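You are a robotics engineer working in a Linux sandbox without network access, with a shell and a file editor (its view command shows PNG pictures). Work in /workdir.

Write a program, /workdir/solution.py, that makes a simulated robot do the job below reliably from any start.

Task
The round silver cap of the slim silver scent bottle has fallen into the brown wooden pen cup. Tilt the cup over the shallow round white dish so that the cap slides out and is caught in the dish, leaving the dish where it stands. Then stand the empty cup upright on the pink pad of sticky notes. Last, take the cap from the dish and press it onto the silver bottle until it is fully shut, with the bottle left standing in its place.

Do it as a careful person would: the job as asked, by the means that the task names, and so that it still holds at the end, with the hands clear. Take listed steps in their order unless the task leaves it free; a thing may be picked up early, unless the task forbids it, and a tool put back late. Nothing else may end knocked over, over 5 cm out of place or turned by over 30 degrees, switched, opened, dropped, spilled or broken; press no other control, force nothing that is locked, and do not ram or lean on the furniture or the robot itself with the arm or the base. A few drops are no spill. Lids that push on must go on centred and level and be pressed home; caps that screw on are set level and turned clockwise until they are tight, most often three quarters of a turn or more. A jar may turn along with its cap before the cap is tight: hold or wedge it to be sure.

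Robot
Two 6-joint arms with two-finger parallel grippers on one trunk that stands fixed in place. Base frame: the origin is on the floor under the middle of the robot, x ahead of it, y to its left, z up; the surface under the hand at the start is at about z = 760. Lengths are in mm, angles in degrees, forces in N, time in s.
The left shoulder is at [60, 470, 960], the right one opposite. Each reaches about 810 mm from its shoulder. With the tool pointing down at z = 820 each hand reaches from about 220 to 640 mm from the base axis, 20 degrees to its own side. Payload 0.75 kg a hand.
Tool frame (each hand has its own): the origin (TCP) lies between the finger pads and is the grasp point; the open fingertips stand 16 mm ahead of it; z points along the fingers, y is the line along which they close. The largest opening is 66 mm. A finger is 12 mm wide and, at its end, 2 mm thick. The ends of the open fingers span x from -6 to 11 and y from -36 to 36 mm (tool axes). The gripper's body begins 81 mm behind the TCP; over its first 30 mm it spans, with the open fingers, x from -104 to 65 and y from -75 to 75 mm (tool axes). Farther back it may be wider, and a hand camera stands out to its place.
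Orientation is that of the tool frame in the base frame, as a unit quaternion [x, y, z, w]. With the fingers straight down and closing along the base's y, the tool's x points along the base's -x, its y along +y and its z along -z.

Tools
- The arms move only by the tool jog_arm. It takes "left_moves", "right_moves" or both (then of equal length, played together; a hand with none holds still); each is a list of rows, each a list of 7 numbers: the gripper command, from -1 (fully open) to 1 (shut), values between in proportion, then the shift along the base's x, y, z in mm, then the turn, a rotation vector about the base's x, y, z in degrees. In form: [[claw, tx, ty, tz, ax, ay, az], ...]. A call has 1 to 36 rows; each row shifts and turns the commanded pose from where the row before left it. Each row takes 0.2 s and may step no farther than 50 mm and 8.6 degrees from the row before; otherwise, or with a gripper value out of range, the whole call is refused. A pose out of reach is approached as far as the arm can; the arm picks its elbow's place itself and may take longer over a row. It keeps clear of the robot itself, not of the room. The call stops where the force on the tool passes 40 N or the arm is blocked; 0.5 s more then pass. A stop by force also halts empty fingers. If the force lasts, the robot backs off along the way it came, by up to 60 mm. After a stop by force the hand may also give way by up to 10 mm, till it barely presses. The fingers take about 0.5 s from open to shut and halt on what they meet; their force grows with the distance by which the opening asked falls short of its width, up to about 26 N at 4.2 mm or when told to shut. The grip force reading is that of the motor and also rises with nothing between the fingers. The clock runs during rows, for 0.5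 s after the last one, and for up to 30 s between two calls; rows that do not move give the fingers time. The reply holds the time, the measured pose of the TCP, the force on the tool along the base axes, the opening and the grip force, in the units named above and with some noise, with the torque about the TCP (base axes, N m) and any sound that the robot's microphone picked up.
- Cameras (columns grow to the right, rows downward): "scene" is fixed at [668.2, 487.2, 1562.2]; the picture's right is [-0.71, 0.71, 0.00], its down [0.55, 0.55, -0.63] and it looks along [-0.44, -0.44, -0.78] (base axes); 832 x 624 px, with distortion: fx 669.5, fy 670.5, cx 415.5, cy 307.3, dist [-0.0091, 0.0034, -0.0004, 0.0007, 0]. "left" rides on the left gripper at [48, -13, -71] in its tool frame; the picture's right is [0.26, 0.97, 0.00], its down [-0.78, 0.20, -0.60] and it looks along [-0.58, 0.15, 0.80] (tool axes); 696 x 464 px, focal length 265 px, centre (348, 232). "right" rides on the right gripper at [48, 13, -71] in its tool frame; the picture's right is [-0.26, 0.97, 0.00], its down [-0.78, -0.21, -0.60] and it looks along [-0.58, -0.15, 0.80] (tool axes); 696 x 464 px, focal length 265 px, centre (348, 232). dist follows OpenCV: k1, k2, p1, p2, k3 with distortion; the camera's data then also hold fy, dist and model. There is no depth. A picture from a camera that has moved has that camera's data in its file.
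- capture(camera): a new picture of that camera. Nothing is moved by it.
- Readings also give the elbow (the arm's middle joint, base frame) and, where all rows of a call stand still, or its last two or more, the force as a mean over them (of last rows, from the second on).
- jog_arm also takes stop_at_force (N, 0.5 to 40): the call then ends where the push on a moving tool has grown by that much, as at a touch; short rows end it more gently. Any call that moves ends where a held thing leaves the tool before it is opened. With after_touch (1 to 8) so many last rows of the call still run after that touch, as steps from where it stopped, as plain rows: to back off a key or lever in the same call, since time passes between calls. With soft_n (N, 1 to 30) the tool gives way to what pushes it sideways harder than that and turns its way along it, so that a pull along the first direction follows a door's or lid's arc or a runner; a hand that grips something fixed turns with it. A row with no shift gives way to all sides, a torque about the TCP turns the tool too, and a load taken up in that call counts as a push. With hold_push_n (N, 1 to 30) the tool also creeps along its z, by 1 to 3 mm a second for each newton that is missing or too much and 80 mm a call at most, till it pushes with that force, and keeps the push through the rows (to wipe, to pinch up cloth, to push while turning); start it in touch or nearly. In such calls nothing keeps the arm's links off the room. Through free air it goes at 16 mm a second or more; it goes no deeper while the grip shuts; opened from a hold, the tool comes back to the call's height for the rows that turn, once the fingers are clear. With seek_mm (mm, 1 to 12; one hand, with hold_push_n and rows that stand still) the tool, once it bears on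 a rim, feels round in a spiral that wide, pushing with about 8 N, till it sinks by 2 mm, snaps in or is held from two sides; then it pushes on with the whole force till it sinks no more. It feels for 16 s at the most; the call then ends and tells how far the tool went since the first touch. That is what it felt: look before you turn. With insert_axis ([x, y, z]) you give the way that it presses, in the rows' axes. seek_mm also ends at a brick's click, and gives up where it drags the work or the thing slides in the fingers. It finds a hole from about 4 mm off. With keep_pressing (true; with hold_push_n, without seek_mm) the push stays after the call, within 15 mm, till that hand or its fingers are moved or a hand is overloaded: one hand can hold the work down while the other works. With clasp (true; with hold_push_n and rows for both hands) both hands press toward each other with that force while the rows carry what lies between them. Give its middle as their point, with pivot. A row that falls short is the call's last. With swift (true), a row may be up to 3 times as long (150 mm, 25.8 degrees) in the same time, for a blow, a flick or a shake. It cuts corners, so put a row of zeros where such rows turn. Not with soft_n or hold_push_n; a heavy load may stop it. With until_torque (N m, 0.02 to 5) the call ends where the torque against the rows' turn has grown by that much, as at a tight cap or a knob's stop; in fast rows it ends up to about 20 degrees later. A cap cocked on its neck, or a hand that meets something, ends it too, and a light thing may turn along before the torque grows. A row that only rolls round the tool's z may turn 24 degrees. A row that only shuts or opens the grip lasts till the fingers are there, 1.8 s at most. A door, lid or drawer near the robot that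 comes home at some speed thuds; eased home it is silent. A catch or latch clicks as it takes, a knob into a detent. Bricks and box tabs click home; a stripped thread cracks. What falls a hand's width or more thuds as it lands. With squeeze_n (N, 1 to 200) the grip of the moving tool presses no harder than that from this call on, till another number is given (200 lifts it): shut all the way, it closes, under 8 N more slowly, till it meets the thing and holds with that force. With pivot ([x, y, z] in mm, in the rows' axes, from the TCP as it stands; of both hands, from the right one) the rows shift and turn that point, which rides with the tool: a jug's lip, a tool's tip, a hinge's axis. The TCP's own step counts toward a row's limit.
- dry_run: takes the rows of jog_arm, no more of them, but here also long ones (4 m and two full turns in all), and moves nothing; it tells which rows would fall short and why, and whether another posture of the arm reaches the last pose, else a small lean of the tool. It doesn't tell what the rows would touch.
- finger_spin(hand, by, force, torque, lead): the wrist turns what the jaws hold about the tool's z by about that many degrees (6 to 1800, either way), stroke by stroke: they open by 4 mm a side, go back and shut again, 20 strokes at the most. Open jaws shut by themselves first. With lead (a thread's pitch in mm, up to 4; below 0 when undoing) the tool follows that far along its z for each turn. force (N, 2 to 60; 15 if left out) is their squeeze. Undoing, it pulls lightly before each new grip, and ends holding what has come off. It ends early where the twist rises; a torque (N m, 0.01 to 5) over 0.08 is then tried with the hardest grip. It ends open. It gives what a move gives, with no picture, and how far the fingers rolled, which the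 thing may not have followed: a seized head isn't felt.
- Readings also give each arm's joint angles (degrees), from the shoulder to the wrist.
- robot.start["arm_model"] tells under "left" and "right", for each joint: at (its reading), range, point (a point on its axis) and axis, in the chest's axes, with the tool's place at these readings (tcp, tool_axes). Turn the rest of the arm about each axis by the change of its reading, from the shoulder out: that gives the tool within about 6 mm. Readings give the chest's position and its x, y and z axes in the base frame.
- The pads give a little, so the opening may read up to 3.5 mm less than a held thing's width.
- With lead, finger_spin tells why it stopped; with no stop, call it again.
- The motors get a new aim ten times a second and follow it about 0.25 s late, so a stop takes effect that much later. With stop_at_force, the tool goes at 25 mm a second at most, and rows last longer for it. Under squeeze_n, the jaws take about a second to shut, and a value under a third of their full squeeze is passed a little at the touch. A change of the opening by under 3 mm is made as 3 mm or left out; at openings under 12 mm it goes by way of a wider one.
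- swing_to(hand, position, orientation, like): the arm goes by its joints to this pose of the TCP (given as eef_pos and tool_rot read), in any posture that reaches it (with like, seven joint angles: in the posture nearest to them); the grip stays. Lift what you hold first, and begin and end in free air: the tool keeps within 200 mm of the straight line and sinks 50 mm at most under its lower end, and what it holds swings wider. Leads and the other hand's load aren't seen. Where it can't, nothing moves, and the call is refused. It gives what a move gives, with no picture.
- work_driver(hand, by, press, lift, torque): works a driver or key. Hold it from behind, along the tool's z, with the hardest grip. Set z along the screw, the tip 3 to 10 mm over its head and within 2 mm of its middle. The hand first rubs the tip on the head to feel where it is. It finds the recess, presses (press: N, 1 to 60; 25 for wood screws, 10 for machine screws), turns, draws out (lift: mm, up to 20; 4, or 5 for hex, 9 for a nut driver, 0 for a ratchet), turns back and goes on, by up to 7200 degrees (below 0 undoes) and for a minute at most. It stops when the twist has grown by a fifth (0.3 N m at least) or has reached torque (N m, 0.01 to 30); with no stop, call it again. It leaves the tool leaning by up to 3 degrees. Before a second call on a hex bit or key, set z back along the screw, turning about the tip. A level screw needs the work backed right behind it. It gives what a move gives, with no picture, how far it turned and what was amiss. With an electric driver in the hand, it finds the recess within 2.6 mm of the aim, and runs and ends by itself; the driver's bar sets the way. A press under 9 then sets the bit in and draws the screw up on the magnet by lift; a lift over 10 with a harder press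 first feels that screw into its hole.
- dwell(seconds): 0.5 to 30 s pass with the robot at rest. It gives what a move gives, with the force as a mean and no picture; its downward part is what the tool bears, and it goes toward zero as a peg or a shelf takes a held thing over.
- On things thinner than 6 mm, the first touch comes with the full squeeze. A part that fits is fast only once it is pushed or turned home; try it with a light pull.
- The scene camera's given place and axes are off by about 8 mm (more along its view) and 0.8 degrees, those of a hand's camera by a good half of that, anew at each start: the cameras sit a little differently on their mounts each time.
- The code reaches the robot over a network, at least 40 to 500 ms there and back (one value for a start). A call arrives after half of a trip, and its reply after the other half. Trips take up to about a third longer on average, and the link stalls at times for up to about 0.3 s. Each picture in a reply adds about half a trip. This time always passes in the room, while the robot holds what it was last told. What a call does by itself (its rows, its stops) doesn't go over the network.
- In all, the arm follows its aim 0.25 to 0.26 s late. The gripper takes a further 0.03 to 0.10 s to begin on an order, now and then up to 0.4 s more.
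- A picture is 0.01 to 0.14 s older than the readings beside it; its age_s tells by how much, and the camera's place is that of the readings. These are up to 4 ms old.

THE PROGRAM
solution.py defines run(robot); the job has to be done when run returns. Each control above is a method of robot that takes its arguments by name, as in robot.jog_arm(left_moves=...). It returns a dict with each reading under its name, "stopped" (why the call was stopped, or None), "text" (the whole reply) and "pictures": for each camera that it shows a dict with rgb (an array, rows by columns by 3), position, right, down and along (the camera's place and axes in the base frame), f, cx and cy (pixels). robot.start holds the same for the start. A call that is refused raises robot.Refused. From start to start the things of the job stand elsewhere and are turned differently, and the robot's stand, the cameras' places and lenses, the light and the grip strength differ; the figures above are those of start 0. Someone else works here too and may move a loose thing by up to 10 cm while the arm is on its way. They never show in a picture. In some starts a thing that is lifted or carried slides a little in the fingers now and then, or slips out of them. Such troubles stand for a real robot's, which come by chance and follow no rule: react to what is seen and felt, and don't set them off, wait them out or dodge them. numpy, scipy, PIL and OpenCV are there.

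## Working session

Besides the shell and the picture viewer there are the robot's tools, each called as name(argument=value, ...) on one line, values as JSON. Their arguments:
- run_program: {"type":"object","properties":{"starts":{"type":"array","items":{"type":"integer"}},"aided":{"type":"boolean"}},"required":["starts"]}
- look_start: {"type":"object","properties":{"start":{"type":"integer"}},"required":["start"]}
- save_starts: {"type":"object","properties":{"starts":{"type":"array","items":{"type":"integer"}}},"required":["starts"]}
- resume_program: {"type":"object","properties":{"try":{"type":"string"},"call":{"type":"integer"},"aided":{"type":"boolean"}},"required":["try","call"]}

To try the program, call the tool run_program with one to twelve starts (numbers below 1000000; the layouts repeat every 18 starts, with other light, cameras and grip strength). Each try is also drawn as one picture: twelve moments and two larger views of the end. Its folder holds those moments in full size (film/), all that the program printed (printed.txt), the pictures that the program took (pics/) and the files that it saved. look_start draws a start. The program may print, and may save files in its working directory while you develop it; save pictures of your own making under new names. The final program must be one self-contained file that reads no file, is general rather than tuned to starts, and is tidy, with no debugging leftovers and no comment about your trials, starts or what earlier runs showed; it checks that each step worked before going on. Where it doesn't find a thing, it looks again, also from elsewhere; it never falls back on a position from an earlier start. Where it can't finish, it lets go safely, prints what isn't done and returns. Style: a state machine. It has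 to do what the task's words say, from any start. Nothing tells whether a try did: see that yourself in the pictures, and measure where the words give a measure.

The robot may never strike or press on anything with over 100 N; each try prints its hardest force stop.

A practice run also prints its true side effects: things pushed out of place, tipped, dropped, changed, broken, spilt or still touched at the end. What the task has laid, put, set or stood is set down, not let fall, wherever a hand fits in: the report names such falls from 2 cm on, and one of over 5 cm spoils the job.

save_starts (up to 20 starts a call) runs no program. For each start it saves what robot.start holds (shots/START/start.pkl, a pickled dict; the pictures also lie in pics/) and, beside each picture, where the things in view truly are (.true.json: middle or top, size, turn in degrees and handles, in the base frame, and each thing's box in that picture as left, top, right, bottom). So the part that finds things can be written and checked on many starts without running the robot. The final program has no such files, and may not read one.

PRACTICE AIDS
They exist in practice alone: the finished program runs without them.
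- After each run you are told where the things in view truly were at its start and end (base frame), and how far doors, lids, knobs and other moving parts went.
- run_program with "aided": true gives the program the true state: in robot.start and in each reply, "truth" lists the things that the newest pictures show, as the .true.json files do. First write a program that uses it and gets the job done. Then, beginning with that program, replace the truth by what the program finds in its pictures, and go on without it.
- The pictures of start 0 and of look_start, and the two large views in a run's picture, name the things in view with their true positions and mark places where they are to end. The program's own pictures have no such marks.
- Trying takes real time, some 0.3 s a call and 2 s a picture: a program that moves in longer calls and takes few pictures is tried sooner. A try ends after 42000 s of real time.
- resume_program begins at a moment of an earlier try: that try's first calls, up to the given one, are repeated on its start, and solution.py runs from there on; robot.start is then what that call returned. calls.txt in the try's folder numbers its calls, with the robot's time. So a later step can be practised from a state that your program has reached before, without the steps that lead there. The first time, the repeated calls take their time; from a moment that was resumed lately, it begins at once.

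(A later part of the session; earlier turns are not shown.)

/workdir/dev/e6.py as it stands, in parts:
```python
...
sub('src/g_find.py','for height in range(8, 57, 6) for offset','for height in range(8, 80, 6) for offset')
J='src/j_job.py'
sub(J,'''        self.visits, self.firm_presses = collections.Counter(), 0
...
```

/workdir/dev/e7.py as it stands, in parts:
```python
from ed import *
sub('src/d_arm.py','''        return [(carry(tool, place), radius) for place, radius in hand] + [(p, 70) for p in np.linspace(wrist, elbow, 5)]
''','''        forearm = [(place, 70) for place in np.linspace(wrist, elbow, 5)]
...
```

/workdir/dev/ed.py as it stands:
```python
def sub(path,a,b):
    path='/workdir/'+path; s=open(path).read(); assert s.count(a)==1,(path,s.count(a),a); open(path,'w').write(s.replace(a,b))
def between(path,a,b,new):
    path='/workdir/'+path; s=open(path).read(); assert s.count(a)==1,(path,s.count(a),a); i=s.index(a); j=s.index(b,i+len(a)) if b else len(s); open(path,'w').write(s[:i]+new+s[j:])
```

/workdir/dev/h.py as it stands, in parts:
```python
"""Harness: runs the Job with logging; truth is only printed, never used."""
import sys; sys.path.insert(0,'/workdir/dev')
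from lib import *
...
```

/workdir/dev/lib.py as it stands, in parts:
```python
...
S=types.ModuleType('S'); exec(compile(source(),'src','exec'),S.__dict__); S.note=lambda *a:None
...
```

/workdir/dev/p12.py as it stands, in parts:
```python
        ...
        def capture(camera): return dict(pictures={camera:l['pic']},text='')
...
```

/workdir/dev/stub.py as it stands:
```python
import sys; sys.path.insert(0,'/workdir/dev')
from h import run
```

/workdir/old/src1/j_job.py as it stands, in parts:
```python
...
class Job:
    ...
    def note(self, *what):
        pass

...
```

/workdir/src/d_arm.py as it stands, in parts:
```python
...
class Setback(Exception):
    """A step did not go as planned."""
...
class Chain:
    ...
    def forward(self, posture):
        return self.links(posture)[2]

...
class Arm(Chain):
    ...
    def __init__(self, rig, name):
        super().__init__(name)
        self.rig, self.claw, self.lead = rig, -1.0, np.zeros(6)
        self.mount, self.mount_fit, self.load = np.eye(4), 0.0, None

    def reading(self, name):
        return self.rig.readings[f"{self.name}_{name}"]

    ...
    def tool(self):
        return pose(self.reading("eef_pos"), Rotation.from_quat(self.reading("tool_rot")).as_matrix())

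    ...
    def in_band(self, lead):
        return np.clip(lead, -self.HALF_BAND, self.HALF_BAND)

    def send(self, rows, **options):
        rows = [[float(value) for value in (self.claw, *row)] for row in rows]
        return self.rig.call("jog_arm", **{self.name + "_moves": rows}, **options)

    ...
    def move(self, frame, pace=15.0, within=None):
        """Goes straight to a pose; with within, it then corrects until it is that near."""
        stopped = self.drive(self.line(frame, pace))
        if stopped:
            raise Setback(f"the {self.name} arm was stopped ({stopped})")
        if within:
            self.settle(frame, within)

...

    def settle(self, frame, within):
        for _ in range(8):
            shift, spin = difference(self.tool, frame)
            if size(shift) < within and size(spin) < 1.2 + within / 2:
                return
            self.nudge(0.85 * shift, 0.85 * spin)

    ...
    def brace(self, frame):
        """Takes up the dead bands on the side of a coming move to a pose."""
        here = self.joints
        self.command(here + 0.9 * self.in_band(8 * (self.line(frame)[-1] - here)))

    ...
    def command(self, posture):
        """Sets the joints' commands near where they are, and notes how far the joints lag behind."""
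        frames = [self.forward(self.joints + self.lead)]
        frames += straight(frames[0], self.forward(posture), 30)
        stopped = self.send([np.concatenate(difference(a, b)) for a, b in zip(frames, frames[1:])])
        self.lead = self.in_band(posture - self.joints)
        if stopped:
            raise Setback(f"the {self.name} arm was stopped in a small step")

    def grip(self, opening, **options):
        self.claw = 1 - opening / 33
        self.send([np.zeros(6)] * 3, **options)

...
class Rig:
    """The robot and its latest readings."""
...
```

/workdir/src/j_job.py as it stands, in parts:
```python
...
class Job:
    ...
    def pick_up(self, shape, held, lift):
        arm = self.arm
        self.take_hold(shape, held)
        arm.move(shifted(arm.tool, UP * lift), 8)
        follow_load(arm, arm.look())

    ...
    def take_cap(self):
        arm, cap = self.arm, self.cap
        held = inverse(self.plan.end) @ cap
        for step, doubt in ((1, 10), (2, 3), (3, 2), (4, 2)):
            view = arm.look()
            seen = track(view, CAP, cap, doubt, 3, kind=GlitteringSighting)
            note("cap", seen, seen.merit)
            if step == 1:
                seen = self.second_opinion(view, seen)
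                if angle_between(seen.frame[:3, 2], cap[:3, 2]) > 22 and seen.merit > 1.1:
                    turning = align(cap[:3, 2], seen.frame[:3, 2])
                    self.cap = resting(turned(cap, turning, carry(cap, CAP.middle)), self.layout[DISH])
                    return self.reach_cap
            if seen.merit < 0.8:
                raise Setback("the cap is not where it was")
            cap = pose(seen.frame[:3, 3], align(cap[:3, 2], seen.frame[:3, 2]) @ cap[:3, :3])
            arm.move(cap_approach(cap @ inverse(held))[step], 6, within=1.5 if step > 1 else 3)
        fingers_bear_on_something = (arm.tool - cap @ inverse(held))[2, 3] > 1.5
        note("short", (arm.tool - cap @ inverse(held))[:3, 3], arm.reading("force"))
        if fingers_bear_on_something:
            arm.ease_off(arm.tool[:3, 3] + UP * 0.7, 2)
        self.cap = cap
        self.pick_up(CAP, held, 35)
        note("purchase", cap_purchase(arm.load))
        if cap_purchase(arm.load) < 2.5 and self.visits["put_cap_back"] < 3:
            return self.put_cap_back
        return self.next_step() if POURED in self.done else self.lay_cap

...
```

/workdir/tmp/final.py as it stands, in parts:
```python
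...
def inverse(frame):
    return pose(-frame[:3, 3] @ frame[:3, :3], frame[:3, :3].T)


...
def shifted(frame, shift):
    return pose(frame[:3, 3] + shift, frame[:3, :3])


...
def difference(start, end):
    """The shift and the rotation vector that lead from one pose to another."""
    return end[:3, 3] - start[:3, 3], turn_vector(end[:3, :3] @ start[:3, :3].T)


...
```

resume_program(try="087_start700", call=139, aided=true)

```text
start 700: the program ran to its end; ended at 385 s after 17 calls; force stops 0; side effects: chrome scent/cap tipped; chrome scent/cap is still touched; picture: runs/094_start700/film.png
truly, at the start (base frame, mm): wooden pen cup middle [341.0, 176.0, 812.0], turned -26.0 degrees; trinket dish middle [355.0, 47.0, 772.0], turned -10.0 degrees; sticky notes middle [302.0, 380.0, 765.0], turned 169.0 degrees; silver scent bottle middle [420.0, -135.0, 819.0], turned 121.0 degrees; silver bottle cap middle [341.0, 176.0, 787.0], turned -26.0 degrees; mobile phone middle [525.0, 475.0, 765.0], turned 76.0 degrees; mug middle [595.0, -280.0, 807.0], turned -80.0 degrees; mug middle [665.0, -180.0, 807.0], turned -125.0 degrees; creased handkerchief middle [668.0, 147.0, 777.0], its own corners [[526.0, 285.0, 778.0], [528.0, 26.0, 780.0], [793.0, 20.0, 777.0], [791.0, 279.0, 781.0]], 100% lying open; teaspoon middle [490.0, -320.0, 767.0], turned -78.0 degrees; table ironing board middle [665.0, 150.0, 768.0], turned -90.0 degrees
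truly, at the end (base frame, mm): wooden pen cup middle [305.0, 370.0, 822.0], turned -24.0 degrees; trinket dish middle [346.0, 46.0, 772.0], turned -14.0 degrees; sticky notes middle [302.0, 380.0, 765.0], turned 169.0 degrees; silver scent bottle middle [420.0, -135.0, 819.0], turned 121.0 degrees; silver bottle cap middle [347.0, 39.0, 792.0], turned -9.0 degrees; table ironing board middle [665.0, 150.0, 768.0], turned -90.0 degrees; creased handkerchief middle [668.0, 147.0, 777.0], its own corners [[526.0, 285.0, 778.0], [528.0, 26.0, 780.0], [793.0, 20.0, 777.0], [791.0, 279.0, 781.0]], 100% lying open; mug middle [665.0, -180.0, 807.0], turned -125.0 degrees; mug middle [595.0, -280.0, 807.0], turned -80.0 degrees; teaspoon middle [490.0, -320.0, 767.0], turned -78.0 degrees; power bank middle [515.0, 575.0, 771.0], turned 108.0 degrees; mobile phone middle [525.0, 475.0, 765.0], turned 76.0 degrees
[354.9  37.1 781.1] [6.3, 6.8, 18.1] 41.4 [('dish', [351.0, 51.0, 772.0], 0), (' cap', [356.0, 49.0, 780.0], 90)]
lift [ 0.   0.1 -0.7] [5.6, 6.2, 15.5]
lift [-0.1  0.2 -0.6] [6.3, 7.1, 13.5]
lift [-0.2  0.2 -0.6] [6.6, 8.2, 11.6]
lift [-0.3  0.2 -0.6] [9.2, 13.3, 8.7]
lift [-0.4  0.2 -0.5] [9.1, 15.1, 6.4]
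lift [-0.5  0.1 -0.5] [11.4, 16.7, 4.7]
lift [-1.5 -0.8 -0.5] [7.9, 11.6, 3.9]
lift [-1.8 -1.3 -0.4] [6.6, 11.4, 3.2]
lift [-2.7 -2.6 -0.2] [-1.5, -1.9, 3.4]
lift [-3.9 -4.3 -0.1] [-9.8, -16.0, 3.1]
lift [-3.6 -2.9  2. ] [-11.8, -19.8, 3.6]
[351.3  34.2 783.8] [-11.8, -19.8, 3.6] 42.2 [('dish', [348.0, 48.0, 772.0], 0), (' cap', [353.0, 46.0, 780.0], 90)]
[351.4  34.4 784.2] [-9.7, -15.4, 4.2] 23.2 [('dish', [348.0, 48.0, 772.0], 0), (' cap', [353.0, 46.0, 780.0], 90)]
[346.4  27.9 796.3] [-1.6, -3.1, -9.1] 23.2 [('dish', [346.0, 46.0, 772.0], 0), (' cap', [347.0, 39.0, 792.0], 88)]
```

```bash
cd /workdir; cp old/src15/*.py src/; tail -3 runs/089_start700/calls.txt; tail -2 runs/090_start700/calls.txt; cat > /tmp/e.py <<'EOF'
import sys; sys.path.insert(0,'/workdir/dev')
from ed import *
sub('src/d_arm.py','''        self.rig, self.claw, self.lead = rig, -1.0, np.zeros(6)
''','''        self.rig, self.claw, self.lead, self.strain = rig, -1.0, np.zeros(6), np.zeros(6)
''')
sub('src/d_arm.py','''    def settle(self, frame, within):
''','''    def settle(self, frame, within):
        self.strain = np.zeros(6)
''')
sub('src/d_arm.py','''        self.lead = self.in_band(posture - self.joints)
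        if stopped:
            raise Setback(f"the {self.name} arm was stopped in a small step")
''','''        lag = posture - self.joints
        self.lead = self.in_band(lag)
        self.strain += lag - self.lead
        if stopped:
            raise Setback(f"the {self.name} arm was stopped in a small step")

    def relax(self):
        """Takes back those corrections of the last settling that only made the tool bear on something."""
        here = self.joints + self.lead
        self.shift_command(here + self.strain, here)
''')
EOF
grep -n -B1 -A10 "def command" src/d_arm.py
```

```text
128 355.7 s jog_arm
129 356.8 s jog_arm
130 357.1 s capture
131 358.7 s jog_arm
132 359.1 s capture
242-
243:    def command(self, posture):
244-        """Sets the joints' commands near where they are, and notes how far the joints lag behind."""
245-        frames = [self.forward(self.joints + self.lead)]
246-        frames += straight(frames[0], self.forward(posture), 30)
247-        stopped = self.send([np.concatenate(difference(a, b)) for a, b in zip(frames, frames[1:])])
248-        self.lead = self.in_band(posture - self.joints)
249-        if stopped:
250-            raise Setback(f"the {self.name} arm was stopped in a small step")
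251-
252-    def grip(self, opening, **options):
253-        self.claw = 1 - opening / 33
```

```bash
cd /workdir; cp old/src15/*.py src/; cat > /tmp/e.py <<'EOF'
import sys; sys.path.insert(0,'/workdir/dev')
from ed import *
sub('src/d_arm.py','''        self.rig, self.claw, self.lead = rig, -1.0, np.zeros(6)
''','''        self.rig, self.claw, self.lead, self.strain = rig, -1.0, np.zeros(6), np.zeros(6)
''')
sub('src/d_arm.py','''    def settle(self, frame, within):
''','''    def settle(self, frame, within):
        self.strain = np.zeros(6)
''')
sub('src/d_arm.py','''        self.lead = self.in_band(posture - self.joints)
        if stopped:
            raise Setback(f"the {self.name} arm was stopped in a small step")
''','''        self.lead = self.in_band(posture - self.joints)
        self.strain += np.concatenate(difference(self.forward(self.joints + self.lead), frames[-1]))
        if stopped:
            raise Setback(f"the {self.name} arm was stopped in a small step")

    def relax(self):
        """Takes back what the last settling asked for in vain, so that the tool no longer bears on what held it up."""
        self.send([-self.strain / 4] * 4)
        self.strain = np.zeros(6)
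''')
EOF
python3 /tmp/e.py; cat > solution.py <<'EOF'
import sys; sys.path.insert(0,'/workdir/dev')
from lib import *
def run(robot):
    rig=S.Rig(robot); arm=rig.arms[1]; arm.claw=1-42/33
    def tell():
        r=robot.capture(camera='right')
        print(arm.tool[:3,3],arm.reading('force'),arm.opening,arm.strain,arm.lead,[(t['name'][-4:],t['centre'],t.get('tilt')) for t in r['truth'] if t['name'] in('trinket dish','silver bottle cap')])
    arm.lead=np.array([0,-.9,.38,.1,-.2,0])
    tell()
    target=shifted(arm.tool,[.5,.5,-4])
    arm.settle(target,1.5); tell()
    arm.relax(); tell()
    arm.grip(0); tell()
    arm.move(shifted(arm.tool,UP*35),8); tell()
EOF
```

```text
(no output)
```

resume_program(try="087_start700", call=131, aided=true)

```text
start 700: the program ran to its end; ended at 376 s after 16 calls; force stops 0; side effects: chrome scent/cap tipped; chrome scent/cap is still touched; picture: runs/095_start700/film.png
truly, at the start (base frame, mm): wooden pen cup middle [341.0, 176.0, 812.0], turned -26.0 degrees; trinket dish middle [355.0, 47.0, 772.0], turned -10.0 degrees; sticky notes middle [302.0, 380.0, 765.0], turned 169.0 degrees; silver scent bottle middle [420.0, -135.0, 819.0], turned 121.0 degrees; silver bottle cap middle [341.0, 176.0, 787.0], turned -26.0 degrees; mobile phone middle [525.0, 475.0, 765.0], turned 76.0 degrees; mug middle [595.0, -280.0, 807.0], turned -80.0 degrees; mug middle [665.0, -180.0, 807.0], turned -125.0 degrees; creased handkerchief middle [668.0, 147.0, 777.0], its own corners [[526.0, 285.0, 778.0], [528.0, 26.0, 780.0], [793.0, 20.0, 777.0], [791.0, 279.0, 781.0]], 100% lying open; teaspoon middle [490.0, -320.0, 767.0], turned -78.0 degrees; table ironing board middle [665.0, 150.0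, 768.0], turned -90.0 degrees
truly, at the end (base frame, mm): wooden pen cup middle [305.0, 370.0, 822.0], turned -24.0 degrees; trinket dish middle [345.0, 53.0, 772.0], turned -10.0 degrees; sticky notes middle [302.0, 380.0, 765.0], turned 169.0 degrees; silver scent bottle middle [420.0, -135.0, 819.0], turned 121.0 degrees; silver bottle cap middle [357.0, 48.0, 812.0], turned -11.0 degrees; table ironing board middle [665.0, 150.0, 768.0], turned -90.0 degrees; creased handkerchief middle [668.0, 147.0, 777.0], its own corners [[526.0, 285.0, 778.0], [528.0, 26.0, 780.0], [793.0, 20.0, 777.0], [791.0, 279.0, 781.0]], 100% lying open; mug middle [665.0, -180.0, 807.0], turned -125.0 degrees; mug middle [595.0, -280.0, 807.0], turned -80.0 degrees; teaspoon middle [490.0, -320.0, 767.0], turned -78.0 degrees; power bank middle [515.0, 575.0, 771.0], turned 108.0 degrees; mobile phone middle [525.0, 475.0, 765.0], turned 76.0 degrees
[354.5  36.7 781.7] [12.3, 18.6, -2.6] 42.2 [0. 0. 0. 0. 0. 0.] [ 0.   -0.9   0.38  0.1  -0.2   0.  ] [('dish', [351.0, 50.0, 772.0], 0), (' cap', [356.0, 49.0, 780.0], 90)]
[356.3  39.3 781.2] [5.0, 7.7, 18.2] 41.8 [ -4.62  -7.76 -20.38  -2.05   1.46  -0.21] [-0.1   1.22  0.38 -0.   -0.2   0.1 ] [('dish', [352.0, 52.0, 772.0], 0), (' cap', [357.0, 50.0, 780.0], 90)]
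[356.4  39.6 781.1] [8.5, 12.0, 9.8] 41.4 [0. 0. 0. 0. 0. 0.] [-0.1   1.22  0.38 -0.   -0.2   0.1 ] [('dish', [352.0, 52.0, 772.0], 0), (' cap', [357.0, 50.0, 780.0], 90)]
[358.   38.9 781.2] [4.0, 4.7, 6.5] 23.2 [0. 0. 0. 0. 0. 0.] [-0.1   1.22  0.38 -0.   -0.2   0.1 ] [('dish', [345.0, 53.0, 772.0], 0), (' cap', [359.0, 49.0, 782.0], 89)]
[356.4  38.5 811.7] [-0.7, -2.4, -9.4] 23.2 [0. 0. 0. 0. 0. 0.] [-0.1  -1.22 -0.38 -0.1   0.2   0.1 ] [('dish', [345.0, 53.0, 772.0], 0), (' cap', [357.0, 48.0, 812.0], 88)]
```

```bash
cd /workdir; sed -i 's/    arm.relax(); tell()/    arm.relax(); tell(); arm.brace(shifted(arm.tool,UP*35)); tell()/' solution.py; tail -6 solution.py
```

```text
    tell()
    target=shifted(arm.tool,[.5,.5,-4])
    arm.settle(target,1.5); tell()
    arm.relax(); tell(); arm.brace(shifted(arm.tool,UP*35)); tell()
    arm.grip(0); tell()
    arm.move(shifted(arm.tool,UP*35),8); tell()
```

resume_program(try="087_start700", call=131, aided=true)

```text
start 700: the program ran to its end; ended at 377 s after 18 calls; force stops 0; side effects: chrome scent/cap tipped; chrome scent/cap is still touched; picture: runs/096_start700/film.png
truly, at the start (base frame, mm): wooden pen cup middle [341.0, 176.0, 812.0], turned -26.0 degrees; trinket dish middle [355.0, 47.0, 772.0], turned -10.0 degrees; sticky notes middle [302.0, 380.0, 765.0], turned 169.0 degrees; silver scent bottle middle [420.0, -135.0, 819.0], turned 121.0 degrees; silver bottle cap middle [341.0, 176.0, 787.0], turned -26.0 degrees; mobile phone middle [525.0, 475.0, 765.0], turned 76.0 degrees; mug middle [595.0, -280.0, 807.0], turned -80.0 degrees; mug middle [665.0, -180.0, 807.0], turned -125.0 degrees; creased handkerchief middle [668.0, 147.0, 777.0], its own corners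 [[526.0, 285.0, 778.0], [528.0, 26.0, 780.0], [793.0, 20.0, 777.0], [791.0, 279.0, 781.0]], 100% lying open; teaspoon middle [490.0, -320.0, 767.0], turned -78.0 degrees; table ironing board middle [665.0, 150.0, 768.0], turned -90.0 degrees
truly, at the end (base frame, mm): wooden pen cup middle [305.0, 370.0, 822.0], turned -24.0 degrees; trinket dish middle [352.0, 52.0, 772.0], turned -10.0 degrees; sticky notes middle [302.0, 380.0, 765.0], turned 169.0 degrees; silver scent bottle middle [420.0, -135.0, 819.0], turned 121.0 degrees; silver bottle cap middle [357.0, 52.0, 811.0], turned -13.0 degrees; table ironing board middle [665.0, 150.0, 768.0], turned -90.0 degrees; creased handkerchief middle [668.0, 147.0, 777.0], its own corners [[526.0, 285.0, 778.0], [528.0, 26.0, 780.0], [793.0, 20.0, 777.0], [791.0, 279.0, 781.0]], 100% lying open; mug middle [665.0, -180.0, 807.0], turned -125.0 degrees; mug middle [595.0, -280.0, 807.0], turned -80.0 degrees; teaspoon middle [490.0, -320.0, 767.0], turned -78.0 degrees; power bank middle [515.0, 575.0, 771.0], turned 108.0 degrees; mobile phone middle [525.0, 475.0, 765.0], turned 76.0 degrees
[354.5  36.7 781.7] [12.3, 18.6, -2.6] 42.2 [0. 0. 0. 0. 0. 0.] [ 0.   -0.9   0.38  0.1  -0.2   0.  ] [('dish', [351.0, 50.0, 772.0], 0), (' cap', [356.0, 49.0, 780.0], 90)]
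[356.3  39.3 781.2] [5.0, 7.7, 18.2] 41.8 [ -4.62  -7.76 -20.38  -2.05   1.46  -0.21] [-0.1   1.22  0.38 -0.   -0.2   0.1 ] [('dish', [352.0, 52.0, 772.0], 0), (' cap', [357.0, 50.0, 780.0], 90)]
[356.4  39.6 781.1] [8.5, 12.0, 9.8] 41.4 [0. 0. 0. 0. 0. 0.] [-0.1   1.22  0.38 -0.   -0.2   0.1 ] [('dish', [352.0, 52.0, 772.0], 0), (' cap', [357.0, 50.0, 780.0], 90)]
[355.9  39.6 781.4] [-0.1, 0.4, -7.1] 42.2 [ 0.  0.  0.  0.  0. -0.] [-0.06 -1.1  -0.25  0.03 -0.05  0.1 ] [('dish', [352.0, 52.0, 772.0], 0), (' cap', [357.0, 51.0, 780.0], 90)]
[355.9  38.9 781.4] [2.8, 4.0, 0.6] 23.2 [ 0.  0.  0.  0.  0. -0.] [-0.06 -1.1  -0.25  0.03 -0.05  0.1 ] [('dish', [352.0, 52.0, 772.0], 0), (' cap', [358.0, 52.0, 780.0], 90)]
[355.4  38.5 812.2] [-0.6, -2.1, -9.2] 23.2 [ 0.  0.  0.  0.  0. -0.] [-0.06 -1.22 -0.38 -0.1   0.2   0.1 ] [('dish', [352.0, 52.0, 772.0], 0), (' cap', [357.0, 52.0, 811.0], 90)]
```

```bash
cd /workdir; cat > /tmp/e.py <<'EOF'
import sys; sys.path.insert(0,'/workdir/dev')
from ed import *
between('src/d_arm.py','    def relax(self):','    def grip(','''    def relax(self):
        """Takes the push off whatever held the tool up while it settled, and leaves the tool where it is."""
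        self.send([-self.strain / 4] * 4)
        self.brace(shifted(self.tool, UP * 20))

''')
sub('src/j_job.py','''        self.cap = cap
        self.pick_up(CAP, held, 35)
''','''        note("short", (arm.tool - cap @ inverse(held))[:3, 3], arm.reading("force"), arm.strain)
        arm.relax()
        note("relaxed", (arm.tool - cap @ inverse(held))[:3, 3], arm.reading("force"))
        self.cap = cap
        self.pick_up(CAP, held, 35)
''')
EOF
python3 /tmp/e.py; diff -r old/src15 src; cp dev/stub.py solution.py; cat dev/experiments.py | tail -5
```

```text
diff -r old/src15/d_arm.py src/d_arm.py
105c105
<         self.rig, self.claw, self.lead = rig, -1.0, np.zeros(6)
---
>         self.rig, self.claw, self.lead, self.strain = rig, -1.0, np.zeros(6), np.zeros(6)
213a214
>         self.strain = np.zeros(6)
248a250
>         self.strain += np.concatenate(difference(self.forward(self.joints + self.lead), frames[-1]))
250a253,257
> 
>     def relax(self):
>         """Takes the push off whatever held the tool up while it settled, and leaves the tool where it is."""
>         self.send([-self.strain / 4] * 4)
>         self.brace(shifted(self.tool, UP * 20))
diff -r old/src15/j_job.py src/j_job.py
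455a456,458
>         note("short", (arm.tool - cap @ inverse(held))[:3, 3], arm.reading("force"), arm.strain)
>         arm.relax()
>         note("relaxed", (arm.tool - cap @ inverse(held))[:3, 3], arm.reading("force"))
        g=self.gauge; g.bottle=shifted(g.bottle,about_z(g.heading)@[-24,0,0]); g.measure=lambda d:True
        return super().hook_cap()
BY_START={301:Back,306:Beside}
BY_START={306:Beside,302:Beside,305:dropper('reach_bottle',CAP)}
BY_START={}
```

run_program(starts=[700,701,702,703,704,705,706,707,708,709,710,711], aided=true)

```text
start 700: the program ran to its end; ended at 378 s after 196 calls; force stops 0; side effects: none; picture: runs/097_start700/film.png
truly, at the start (base frame, mm): wooden pen cup middle [341.0, 176.0, 812.0], turned -26.0 degrees; trinket dish middle [355.0, 47.0, 772.0], turned -10.0 degrees; sticky notes middle [302.0, 380.0, 765.0], turned 169.0 degrees; silver scent bottle middle [420.0, -135.0, 819.0], turned 121.0 degrees; silver bottle cap middle [341.0, 176.0, 787.0], turned -26.0 degrees; mobile phone middle [525.0, 475.0, 765.0], turned 76.0 degrees; mug middle [595.0, -280.0, 807.0], turned -80.0 degrees; mug middle [665.0, -180.0, 807.0], turned -125.0 degrees; creased handkerchief middle [668.0, 147.0, 777.0], its own corners [[526.0, 285.0, 778.0], [528.0, 26.0, 780.0], [793.0, 20.0, 777.0], [791.0, 279.0, 781.0]], 100% lying open; teaspoon middle [490.0, -320.0, 767.0], turned -78.0 degrees; table ironing board middle [665.0, 150.0, 768.0], turned -90.0 degrees
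truly, at the end (base frame, mm): wooden pen cup middle [306.0, 371.0, 822.0], turned -24.0 degrees; trinket dish middle [355.0, 47.0, 772.0], turned -10.0 degrees; sticky notes middle [302.0, 380.0, 765.0], turned 169.0 degrees; silver scent bottle middle [420.0, -136.0, 819.0], turned 122.0 degrees; silver bottle cap middle [420.0, -136.0, 886.0], turned -123.0 degrees; mobile phone middle [525.0, 475.0, 765.0], turned 76.0 degrees; teaspoon middle [490.0, -320.0, 767.0], turned -78.0 degrees
truly, parts that move: dial turns from 0 (shut) to 355 (open) degrees: 0 at the start, 0 to 0 on the way, 0 at the end; iron heat dial turns from 0 (shut) to 270 (open) degrees: 0 at the start, 0 to 0 on the way, 0 at the end; spray bottle trigger turns from 0 (shut) to 20 (open) degrees: -0 at the start, -0 to -0 on the way, -0 at the end; desk fan vanes turns from 0 (shut) to 180 (open) degrees: 0 at the start, 0 to 0 on the way, 0 at the end; kettle switch turns from 0 (shut) to 14 (open) degrees: 0 at the start, 0 to 0 on the way, 0 at the end
+++

start 701: the program ran to its end; ended at 435 s after 206 calls; force stops 0; side effects: none; picture: runs/097_start701/film.png
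truly, at the start (base frame, mm): wooden pen cup middle [397.0, 133.0, 812.0], turned -86.0 degrees; trinket dish middle [472.0, -9.0, 772.0], turned -107.0 degrees; sticky notes middle [457.0, 238.0, 765.0], turned -90.0 degrees; silver scent bottle middle [420.0, -122.0, 819.0], turned 131.0 degrees; silver bottle cap middle [397.0, 133.0, 787.0], turned -86.0 degrees; mobile phone middle [575.0, 425.0, 765.0], turned 76.0 degrees; mug middle [645.0, -330.0, 807.0], turned -80.0 degrees
truly, at the end (base frame, mm): wooden pen cup middle [463.0, 234.0, 822.0], turned -34.0 degrees; trinket dish middle [472.0, -9.0, 772.0], turned -108.0 degrees; sticky notes middle [457.0, 238.0, 765.0], turned -90.0 degrees; silver scent bottle middle [420.0, -122.0, 819.0], turned 131.0 degrees; silver bottle cap middle [420.0, -122.0, 886.0], turned 60.0 degrees; teaspoon middle [540.0, -370.0, 767.0], turned -78.0 degrees
truly, parts that move: dial turns from 0 (shut) to 355 (open) degrees: 0 at the start, 0 to 0 on the way, 0 at the end; kettle switch turns from 0 (shut) to 14 (open) degrees: 0 at the start, 0 to 0 on the way, 0 at the end; kettle lid turns from 0 (shut) to 82 (open) degrees: -0 at the start, -0 to -0 on the way, -0 at the end
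+++

start 702: the program ran to its end; ended at 405 s after 194 calls; force stops 0; side effects: none; picture: runs/097_start702/film.png
truly, at the start (base frame, mm): wooden pen cup middle [451.0, 201.0, 812.0], turned -167.0 degrees; trinket dish middle [405.0, 81.0, 772.0], turned 174.0 degrees; sticky notes middle [421.0, 358.0, 765.0], turned 78.0 degrees; silver scent bottle middle [357.0, -24.0, 819.0], turned -131.0 degrees; silver bottle cap middle [451.0, 201.0, 787.0], turned -167.0 degrees; mobile phone middle [525.0, 475.0, 765.0], turned 76.0 degrees; power bank middle [515.0, 575.0, 771.0], turned 108.0 degrees; grey lead plug middle [641.0, 438.0, 763.0], turned 113.0 degrees; creased handkerchief middle [668.0, 147.0, 777.0], its own corners [[526.0, 285.0, 778.0], [528.0, 26.0, 780.0], [793.0, 20.0, 777.0], [791.0, 279.0, 781.0]], 100% lying open; table ironing board middle [665.0, 150.0, 768.0], turned -90.0 degrees
truly, at the end (base frame, mm): wooden pen cup middle [423.0, 357.0, 822.0], turned -150.0 degrees; trinket dish middle [405.0, 81.0, 772.0], turned 174.0 degrees; sticky notes middle [421.0, 358.0, 765.0], turned 78.0 degrees; silver scent bottle middle [357.0, -24.0, 819.0], turned -131.0 degrees; teaspoon middle [490.0, -320.0, 767.0], turned -78.0 degrees; mobile phone middle [525.0, 475.0, 765.0], turned 76.0 degrees; power bank middle [515.0, 575.0, 771.0], turned 108.0 degrees; sponge middle [540.0, -610.0, 776.0]
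truly, parts that move: dial turns from 0 (shut) to 355 (open) degrees: 0 at the start, 0 to 0 on the way, 0 at the end
+++

start 703: the program ran to its end; ended at 967 s after 627 calls; force stops 1, the hardest at 40 N; side effects: none; picture: runs/097_start703/film.png
truly, at the start (base frame, mm): wooden pen cup middle [376.0, 305.0, 812.0], turned 68.0 degrees; trinket dish middle [344.0, 154.0, 772.0], turned 90.0 degrees; sticky notes middle [368.0, 562.0, 765.0], turned 72.0 degrees; silver scent bottle middle [363.0, -66.0, 819.0], turned -52.0 degrees; spray bottle trigger middle [664.0, -474.0, 985.0], turned to -0.0 degrees (shut 0.0, open 20.0); sponge middle [540.0, -510.0, 776.0]; lid middle [670.0, -360.0, 970.0], turned -90.0 degrees; spray bottle middle [670.0, -510.0, 895.0], turned -80.0 degrees; water bottle middle [670.0, -360.0, 866.0], turned -90.0 degrees; teaspoon middle [490.0, -220.0, 767.0], turned -78.0 degrees; lid middle [705.0, -250.0, 913.0], turned 35.0 degrees; silver bottle cap middle [376.0, 305.0, 787.0], turned 68.0 degrees; mug middle [595.0, -180.0, 807.0], turned -80.0 degrees; desk fan vanes middle [825.0, -431.0, 1025.0], turned to 0.0 degrees (shut 0.0, open 180.0); coffee jar middle [705.0, -250.0, 841.0], turned 35.0 degrees
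truly, at the end (base frame, mm): wooden pen cup middle [369.0, 559.0, 822.0], turned 76.0 degrees; trinket dish middle [344.0, 154.0, 772.0], turned 90.0 degrees; sticky notes middle [368.0, 562.0, 765.0], turned 72.0 degrees; silver scent bottle middle [366.0, -59.0, 819.0], turned -51.0 degrees; sponge middle [540.0, -510.0, 776.0]; mobile phone middle [525.0, 575.0, 765.0], turned 76.0 degrees
truly, parts that move: spray bottle trigger turns from 0 (shut) to 20 (open) degrees: -0 at the start, -0 to -0 on the way, -0 at the end; desk fan vanes turns from 0 (shut) to 180 (open) degrees: 0 at the start, 0 to 0 on the way, 0 at the end; dial turns from 0 (shut) to 355 (open) degrees: 0 at the start, 0 to 0 on the way, 0 at the end; iron heat dial turns from 0 (shut) to 270 (open) degrees: 0 at the start, 0 to 0 on the way, 0 at the end; kettle switch turns from 0 (shut) to 14 (open) degrees: 0 at the start, 0 to 0 on the way, 0 at the end
Setback in press_cap: the right arm was stopped in a small step. Giving up: press_cap has been tried too often. ++Not done:

start 704: the program ran to its end; ended at 615 s after 359 calls; force stops 0; side effects: none; picture: runs/097_start704/film.png
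truly, at the start (base frame, mm): wooden pen cup middle [422.0, 152.0, 812.0], turned -168.0 degrees; trinket dish middle [495.0, 41.0, 772.0], turned -1.0 degrees; sticky notes middle [561.0, 240.0, 765.0], turned 6.0 degrees; silver scent bottle middle [429.0, -139.0, 819.0], turned -4.0 degrees; silver bottle cap middle [422.0, 152.0, 787.0], turned -168.0 degrees; mobile phone middle [625.0, 375.0, 765.0], turned 76.0 degrees
truly, at the end (base frame, mm): wooden pen cup middle [563.0, 238.0, 822.0], turned -115.0 degrees; trinket dish middle [496.0, 40.0, 772.0], turned -1.0 degrees; sticky notes middle [561.0, 240.0, 765.0], turned 5.0 degrees; silver scent bottle middle [429.0, -139.0, 819.0], turned -4.0 degrees; silver bottle cap middle [429.0, -139.0, 886.0], turned 46.0 degrees
truly, parts that move: dial turns from 0 (shut) to 355 (open) degrees: 0 at the start, 0 to 0 on the way, 0 at the end
Setback in lay_cap: the left arm was stopped (stopped in row 15 (left hand): the held thing left the tool; the +++

start 705: the program ran to its end; ended at 428 s after 199 calls; force stops 0; side effects: none; picture: runs/097_start705/film.png
truly, at the start (base frame, mm): wooden pen cup middle [423.0, 146.0, 812.0], turned -28.0 degrees; trinket dish middle [466.0, -8.0, 772.0], turned 115.0 degrees; sticky notes middle [443.0, 295.0, 765.0], turned -96.0 degrees; silver scent bottle middle [471.0, -178.0, 819.0], turned -50.0 degrees; silver bottle cap middle [423.0, 146.0, 787.0], turned -29.0 degrees
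truly, at the end (base frame, mm): wooden pen cup middle [446.0, 291.0, 822.0], turned -10.0 degrees; trinket dish middle [466.0, -8.0, 772.0], turned 114.0 degrees; sticky notes middle [443.0, 295.0, 765.0], turned -97.0 degrees; silver scent bottle middle [471.0, -178.0, 819.0], turned -50.0 degrees; silver bottle cap middle [471.0, -178.0, 886.0], turned 15.0 degrees
truly, parts that move: dial turns from 0 (shut) to 355 (open) degrees: 0 at the start, 0 to 0 on the way, 0 at the end; kettle switch turns from 0 (shut) to 14 (open) degrees: 0 at the start, 0 to 0 on the way, 0 at the end; kettle lid turns from 0 (shut) to 82 (open) degrees: -0 at the start, -0 to -0 on the way, -0 at the end
+++

start 706: the program ran to its end; ended at 320 s after 201 calls; force stops 0; side effects: none; picture: runs/097_start706/film.png
truly, at the start (base frame, mm): wooden pen cup middle [456.0, 66.0, 812.0], turned 24.0 degrees; trinket dish middle [384.0, -84.0, 772.0], turned 162.0 degrees; sticky notes middle [361.0, 178.0, 765.0], turned 98.0 degrees; silver scent bottle middle [524.0, -176.0, 819.0], turned 146.0 degrees; silver bottle cap middle [456.0, 66.0, 787.0], turned 24.0 degrees; mobile phone middle [575.0, 325.0, 765.0], turned 76.0 degrees
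truly, at the end (base frame, mm): wooden pen cup middle [359.0, 174.0, 822.0], turned -16.0 degrees; trinket dish middle [384.0, -84.0, 772.0], turned 162.0 degrees; sticky notes middle [361.0, 178.0, 765.0], turned 98.0 degrees; silver scent bottle middle [523.0, -175.0, 819.0], turned 146.0 degrees; teaspoon middle [540.0, -470.0, 767.0], turned -78.0 degrees
truly, parts that move: dial turns from 0 (shut) to 355 (open) degrees: 0 at the start, 0 to 0 on the way, 0 at the end; kettle lid turns from 0 (shut) to 82 (open) degrees: -0 at the start, -0 to -0 on the way, -0 at the end; kettle switch turns from 0 (shut) to 14 (open) degrees: 0 at the start, 0 to 0 on the way, 0 at the end
+++

start 707: the program ran to its end; ended at 447 s after 208 calls; force stops 0; side effects: none; picture: runs/097_start707/film.png
truly, at the start (base frame, mm): wooden pen cup middle [479.0, 24.0, 812.0], turned -53.0 degrees; trinket dish middle [406.0, -117.0, 772.0], turned -71.0 degrees; sticky notes middle [458.0, 144.0, 765.0], turned -135.0 degrees; silver scent bottle middle [514.0, -184.0, 819.0], turned -45.0 degrees; silver bottle cap middle [479.0, 24.0, 787.0], turned -53.0 degrees; mobile phone middle [625.0, 275.0, 765.0], turned 76.0 degrees; mug middle [695.0, -480.0, 807.0], turned -80.0 degrees
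truly, at the end (base frame, mm): wooden pen cup middle [456.0, 140.0, 822.0], turned -36.0 degrees; trinket dish middle [406.0, -117.0, 772.0], turned -71.0 degrees; sticky notes middle [458.0, 144.0, 765.0], turned -135.0 degrees; silver scent bottle middle [514.0, -184.0, 819.0], turned -46.0 degrees
truly, parts that move: dial turns from 0 (shut) to 355 (open) degrees: 0 at the start, 0 to 0 on the way, 0 at the end; kettle lid turns from 0 (shut) to 82 (open) degrees: -0 at the start, -0 to -0 on the way, -0 at the end
+++

start 708: the program ran to its end; ended at 344 s after 198 calls; force stops 0; side effects: none; picture: runs/097_start708/film.png
truly, at the start (base frame, mm): wooden pen cup middle [398.0, 193.0, 812.0], turned -29.0 degrees; trinket dish middle [425.0, 26.0, 772.0], turned 64.0 degrees; sticky notes middle [454.0, 423.0, 765.0], turned -52.0 degrees; silver scent bottle middle [404.0, -135.0, 819.0], turned -45.0 degrees; silver bottle cap middle [398.0, 193.0, 787.0], turned -29.0 degrees
truly, at the end (base frame, mm): wooden pen cup middle [454.0, 422.0, 822.0], turned 81.0 degrees; trinket dish middle [425.0, 26.0, 772.0], turned 64.0 degrees; sticky notes middle [454.0, 423.0, 765.0], turned -52.0 degrees; silver scent bottle middle [403.0, -135.0, 819.0], turned -46.0 degrees; silver bottle cap middle [403.0, -135.0, 886.0], turned -138.0 degrees
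+++

start 709: the program ran to its end; ended at 480 s after 294 calls; force stops 0; side effects: none; picture: runs/097_start709/film.png
truly, at the start (base frame, mm): wooden pen cup middle [330.0, 295.0, 812.0], turned 45.0 degrees; trinket dish middle [375.0, 143.0, 772.0], turned -117.0 degrees; sticky notes middle [361.0, 501.0, 765.0], turned 121.0 degrees; silver scent bottle middle [456.0, -53.0, 819.0], turned 171.0 degrees; spray bottle trigger middle [664.0, -474.0, 985.0], turned to -0.0 degrees (shut 0.0, open 20.0); sponge middle [540.0, -510.0, 776.0]; lid middle [670.0, -360.0, 970.0], turned -90.0 degrees; spray bottle middle [670.0, -510.0, 895.0], turned -80.0 degrees; water bottle middle [670.0, -360.0, 866.0], turned -90.0 degrees; teaspoon middle [490.0, -220.0, 767.0], turned -78.0 degrees; mobile phone middle [525.0, 575.0, 765.0], turned 76.0 degrees; lid middle [705.0, -250.0, 913.0], turned 35.0 degrees; power bank middle [515.0, 675.0, 771.0], turned 108.0 degrees; grey lead plug middle [641.0, 538.0, 763.0], turned 113.0 degrees; desk fan vanes middle [825.0, -431.0, 1025.0], turned to 0.0 degrees (shut 0.0, open 180.0); mug middle [595.0, -180.0, 807.0], turned -80.0 degrees
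truly, at the end (base frame, mm): wooden pen cup middle [362.0, 488.0, 822.0], turned -116.0 degrees; trinket dish middle [375.0, 143.0, 772.0], turned -117.0 degrees; sticky notes middle [361.0, 501.0, 765.0], turned 121.0 degrees; silver scent bottle middle [456.0, -53.0, 819.0], turned 171.0 degrees; mobile phone middle [525.0, 575.0, 765.0], turned 76.0 degrees; sponge middle [540.0, -510.0, 776.0]
truly, parts that move: spray bottle trigger turns from 0 (shut) to 20 (open) degrees: -0 at the start, -0 to -0 on the way, -0 at the end; desk fan vanes turns from 0 (shut) to 180 (open) degrees: 0 at the start, 0 to 0 on the way, 0 at the end; dial turns from 0 (shut) to 355 (open) degrees: 0 at the start, 0 to 0 on the way, 0 at the end; kettle switch turns from 0 (shut) to 14 (open) degrees: 0 at the start, 0 to 0 on the way, 0 at the end
+++

start 710: the program ran to its end; ended at 335 s after 203 calls; force stops 0; side effects: none; picture: runs/097_start710/film.png
truly, at the start (base frame, mm): wooden pen cup middle [608.0, 241.0, 812.0], turned 174.0 degrees; trinket dish middle [498.0, 70.0, 772.0], turned -82.0 degrees; sticky notes middle [496.0, 363.0, 765.0], turned -142.0 degrees; silver scent bottle middle [436.0, -60.0, 819.0], turned -161.0 degrees; silver bottle cap middle [608.0, 241.0, 787.0], turned 174.0 degrees
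truly, at the end (base frame, mm): wooden pen cup middle [500.0, 364.0, 822.0], turned -177.0 degrees; trinket dish middle [498.0, 70.0, 772.0], turned -83.0 degrees; sticky notes middle [496.0, 363.0, 765.0], turned -142.0 degrees; silver scent bottle middle [436.0, -58.0, 819.0], turned -161.0 degrees
truly, parts that move: dial turns from 0 (shut) to 355 (open) degrees: 0 at the start, 0 to 0 on the way, 0 at the end
+++

start 711: the program ran to its end; ended at 408 s after 209 calls; force stops 0; side effects: none; picture: runs/097_start711/film.png
truly, at the start (base frame, mm): wooden pen cup middle [355.0, 146.0, 812.0], turned -105.0 degrees; trinket dish middle [361.0, -25.0, 772.0], turned -16.0 degrees; sticky notes middle [424.0, 334.0, 765.0], turned -124.0 degrees; silver scent bottle middle [476.0, -137.0, 819.0], turned -52.0 degrees; silver bottle cap middle [355.0, 146.0, 787.0], turned -105.0 degrees; mobile phone middle [575.0, 425.0, 765.0], turned 76.0 degrees; creased handkerchief middle [718.0, 97.0, 777.0], its own corners [[576.0, 235.0, 778.0], [578.0, -24.0, 780.0], [843.0, -30.0, 777.0], [841.0, 229.0, 781.0]], 100% lying open; table ironing board middle [715.0, 100.0, 768.0], turned -90.0 degrees
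truly, at the end (base frame, mm): wooden pen cup middle [427.0, 326.0, 822.0], turned -38.0 degrees; trinket dish middle [361.0, -25.0, 772.0], turned -16.0 degrees; sticky notes middle [424.0, 334.0, 765.0], turned -124.0 degrees; silver scent bottle middle [476.0, -137.0, 819.0], turned -52.0 degrees
truly, parts that move: dial turns from 0 (shut) to 355 (open) degrees: 0 at the start, 0 to 0 on the way, 0 at the end; kitchen scale tare button slides from 0 (shut) to 2 (open) mm: -0 at the start, -0 to -0 on the way, -0 at the end; kettle switch turns from 0 (shut) to 14 (open) degrees: 0 at the start, 0 to 0 on the way, 0 at the end; kettle lid turns from 0 (shut) to 82 (open) degrees: -0 at the start, -0 to -0 on the way, -0 at the end
+++
```

```bash
cd /workdir; cp tmp/final.py solution.py; for d in runs/097_*; do echo $d; grep -h " short \| relaxed \| purchase " $d/dbg.txt | cut -c1-130; done
```

```text
runs/097_start700
80 short [ 0.7 -0.4 -0.6] [-10.3, 12.6, 2.2] [ 1.3  0.2 -0.2 -0.  -0.3  0. ] | 
82 relaxed [ 1.2 -0.2  0.4] [-1.4, 0.2, -6.5] | 
85 purchase 6.46 | dish [355.0, 47.0, 772.0] t0
runs/097_start701
87 short [ 0.5 -0.5  0.1] [-18.0, 17.4, 3.6] [ 0.2 -0.2  0.1 -0.1 -0.1  0. ] | 
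89 relaxed [ 1.1 -0.4 -0.1] [-3.3, 0.5, -6.3] | 
92 purchase 4.93 | dish [472.0, -9.0, 772.0] t0
127 short [-0.5 -0.9 -0.4] [-11.1, -17.5, 4.9] [0. 0. 0. 0. 0. 0.] | 
129 relaxed [-0.9 -1.3 -0.6] [9.1, 15.9, -7.4] | 
132 purchase 7.92 | dish [472.0, -9.0, 772.0] t0
runs/097_start702
74 short [ 0.2  0.7 -0.5] [2.4, -3.2, 5.5] [-0.6 -0.2 -0.3 -0.1  0.2  0. ] | 
76 relaxed [ 0.6  0.8 -0.5] [1.5, -1.9, -8.6] | 
79 purchase 7.30 | dish [405.0, 81.0, 772.0] t0
106 short [-0.5  0.8  0.1] [2.9, -3.5, 5.5] [0. 0. 0. 0. 0. 0.] | 
108 relaxed [-0.8  0.7 -0.2] [-2.2, 2.6, -6.3] | 
111 purchase 6.43 | dish [405.0, 81.0, 772.0] t0
runs/097_start703
86 short [ 0.6 -0.2  0.6] [1.0, -2.0, 3.0] [-0.3  0.1 -0.7  0.   0.1 -0.1] | 
88 relaxed [ 1.1 -0.3  2.2] [1.5, -1.6, -7.3] | 
91 purchase 3.03 | dish [344.0, 154.0, 772.0] t0
runs/097_start704
81 short [0.4 1.2 0.4] [-11.2, -18.2, 6.3] [0. 0. 0. 0. 0. 0.] | 
83 relaxed [0.6 0.8 0.3] [4.5, 5.8, -7.3] | 
86 purchase 7.02 | dish [495.0, 41.0, 772.0] t0
117 short [ 0.1 -0.5 -0.2] [3.5, -2.9, 3.8] [-0.  -0.   0.   0.  -0.   0.2] | 
119 relaxed [ 0.1 -2.5  2.8] [-6.8, 5.0, -5.9] | 
122 purchase -0.48 | dish [495.0, 41.0, 772.0] t0
145 short [ 1.1 -0.1 -0.5] [-16.1, 15.9, 4.2] [0. 0. 0. 0. 0. 0.] | 
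147 relaxed [ 1.7 -1.8  1.7] [-6.1, 6.0, -5.4] | 
150 purchase 0.92 | dish [496.0, 41.0, 772.0] t0
175 short [-0.4 -1.   0.1] [-16.3, 16.6, 4.4] [0. 0. 0. 0. 0. 0.] | 
177 relaxed [ 0.5 -1.7  2.2] [-6.2, 5.4, -7.0] | 
180 purchase 1.57 | dish [496.0, 40.0, 772.0] t0
204 short [-0.4  0.6  0.6] [-14.7, 16.3, 4.5] [0. 0. 0. 0. 0. 0.] | 
206 relaxed [ 1.8 -0.9  4.5] [-6.4, 7.1, -4.8] | 
209 purchase -3.07 | dish [496.0, 40.0, 772.0] t0
236 short [-0.  -0.2 -0.8] [-11.1, 14.6, 6.7] [0. 0. 0. 0. 0. 0.] | 
238 relaxed [-0.1  1.  -1.3] [6.6, -10.2, -7.6] | 
241 purchase -1.58 | dish [496.0, 40.0, 772.0] t0
274 short [ 0.1 -0.2 -0.3] [-13.9, -16.7, 5.6] [0. 0. 0. 0. 0. 0.] | 
276 relaxed [ 0.2 -0.3 -0.3] [12.5, 17.1, -6.9] | 
279 purchase 7.43 | dish [496.0, 40.0, 772.0] t0
runs/097_start705
77 short [-0.6 -0.5  1. ] [-15.4, 12.1, 6.3] [0. 0. 0. 0. 0. 0.] | 
79 relaxed [-1.2 -1.4  2.1] [12.5, -11.4, -7.2] | 
82 purchase 7.91 | dish [466.0, -8.0, 772.0] t0
115 short [ 0.9 -0.5  0.7] [-14.0, -15.6, 2.3] [ 0.3  2.7  2.6  0.4 -0.2 -0.1] | 
117 relaxed [ 0.5 -1.3 -0.3] [-0.9, -1.1, -7.0] | 
120 purchase 4.74 | dish [466.0, -8.0, 772.0] t0
runs/097_start706
111 short [-1.1 -0.3  0.1] [-12.4, -12.0, 3.5] [0. 0. 0. 0. 0. 0.] | 
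113 relaxed [-0.2  1.5  2. ] [-4.5, -3.5, -7.5] | 
116 purchase 6.53 | dish [384.0, -84.0, 772.0] t0
runs/097_start707
126 short [ 0.1 -0.7 -0.8] [-6.1, -8.2, 2.3] [-0.2  0.7  0.6 -0.   0.   0.1] | 
128 relaxed [-0.   1.6  0.4] [-4.1, -4.8, -6.0] | 
131 purchase 4.18 | dish [406.0, -117.0, 772.0] t0
runs/097_start708
85 short [0.6 0.7 0.2] [-12.6, -19.9, 3.2] [-0.8  0.4  0.5 -0.2 -0.1  0.1] | 
87 relaxed [2.5 4.9 6.3] [-7.7, -11.9, -2.4] | 
90 purchase 1.92 | dish [425.0, 26.0, 772.0] t0
119 short [-0.8 -0.3 -0.4] [2.1, 5.2, 4.3] [-0.1 -0.5 -0.8  0.1  0.3 -0.2] | 
121 relaxed [ 0.4 -1.2 -0.6] [7.7, 12.5, -8.0] | 
124 purchase 6.83 | dish [425.0, 26.0, 772.0] t0
runs/097_start709
182 short [-0.1  0.4  0.2] [4.7, -2.0, 4.7] [0. 0. 0. 0. 0. 0.] | 
184 relaxed [ 0.7 -0.2  0.7] [-1.3, 1.4, -6.6] | 
187 purchase 2.09 | dish [375.0, 143.0, 772.0] t0
216 short [ 0.   0.  -0.1] [3.5, -2.2, 4.5] [-0.2  0.2 -0.2  0.2  0.   0. ] | 
218 relaxed [0.9 0.4 0.9] [-1.4, 1.2, -7.4] | 
221 purchase 3.78 | dish [375.0, 143.0, 772.0] t0
runs/097_start710
79 short [ 0.1  0.3 -0.5] [-11.1, 13.6, 3.7] [-0.9 -0.5 -0.4 -0.1  0.3 -0. ] | 
81 relaxed [0.7 0.2 0.8] [6.1, -8.2, -5.3] | 
84 purchase 3.14 | dish [497.0, 70.0, 772.0] t0
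111 short [ 0.8  0.6 -0.9] [-13.3, 11.4, 0.1] [ 0.7 -1.3  1.6 -0.2 -0.2 -0.1] | 
113 relaxed [ 0.8  0.4 -0.3] [-2.3, 1.3, -5.5] | 
116 purchase 6.41 | dish [498.0, 70.0, 772.0] t0
runs/097_start711
120 short [-0.1  0.1 -0.8] [-16.3, -19.8, 2.8] [0. 0. 0. 0. 0. 0.] | 
122 relaxed [-0.2  0.3 -1.1] [-1.9, -1.0, -8.0] | 
125 purchase 8.10 | dish [361.0, -25.0, 772.0] t0
```

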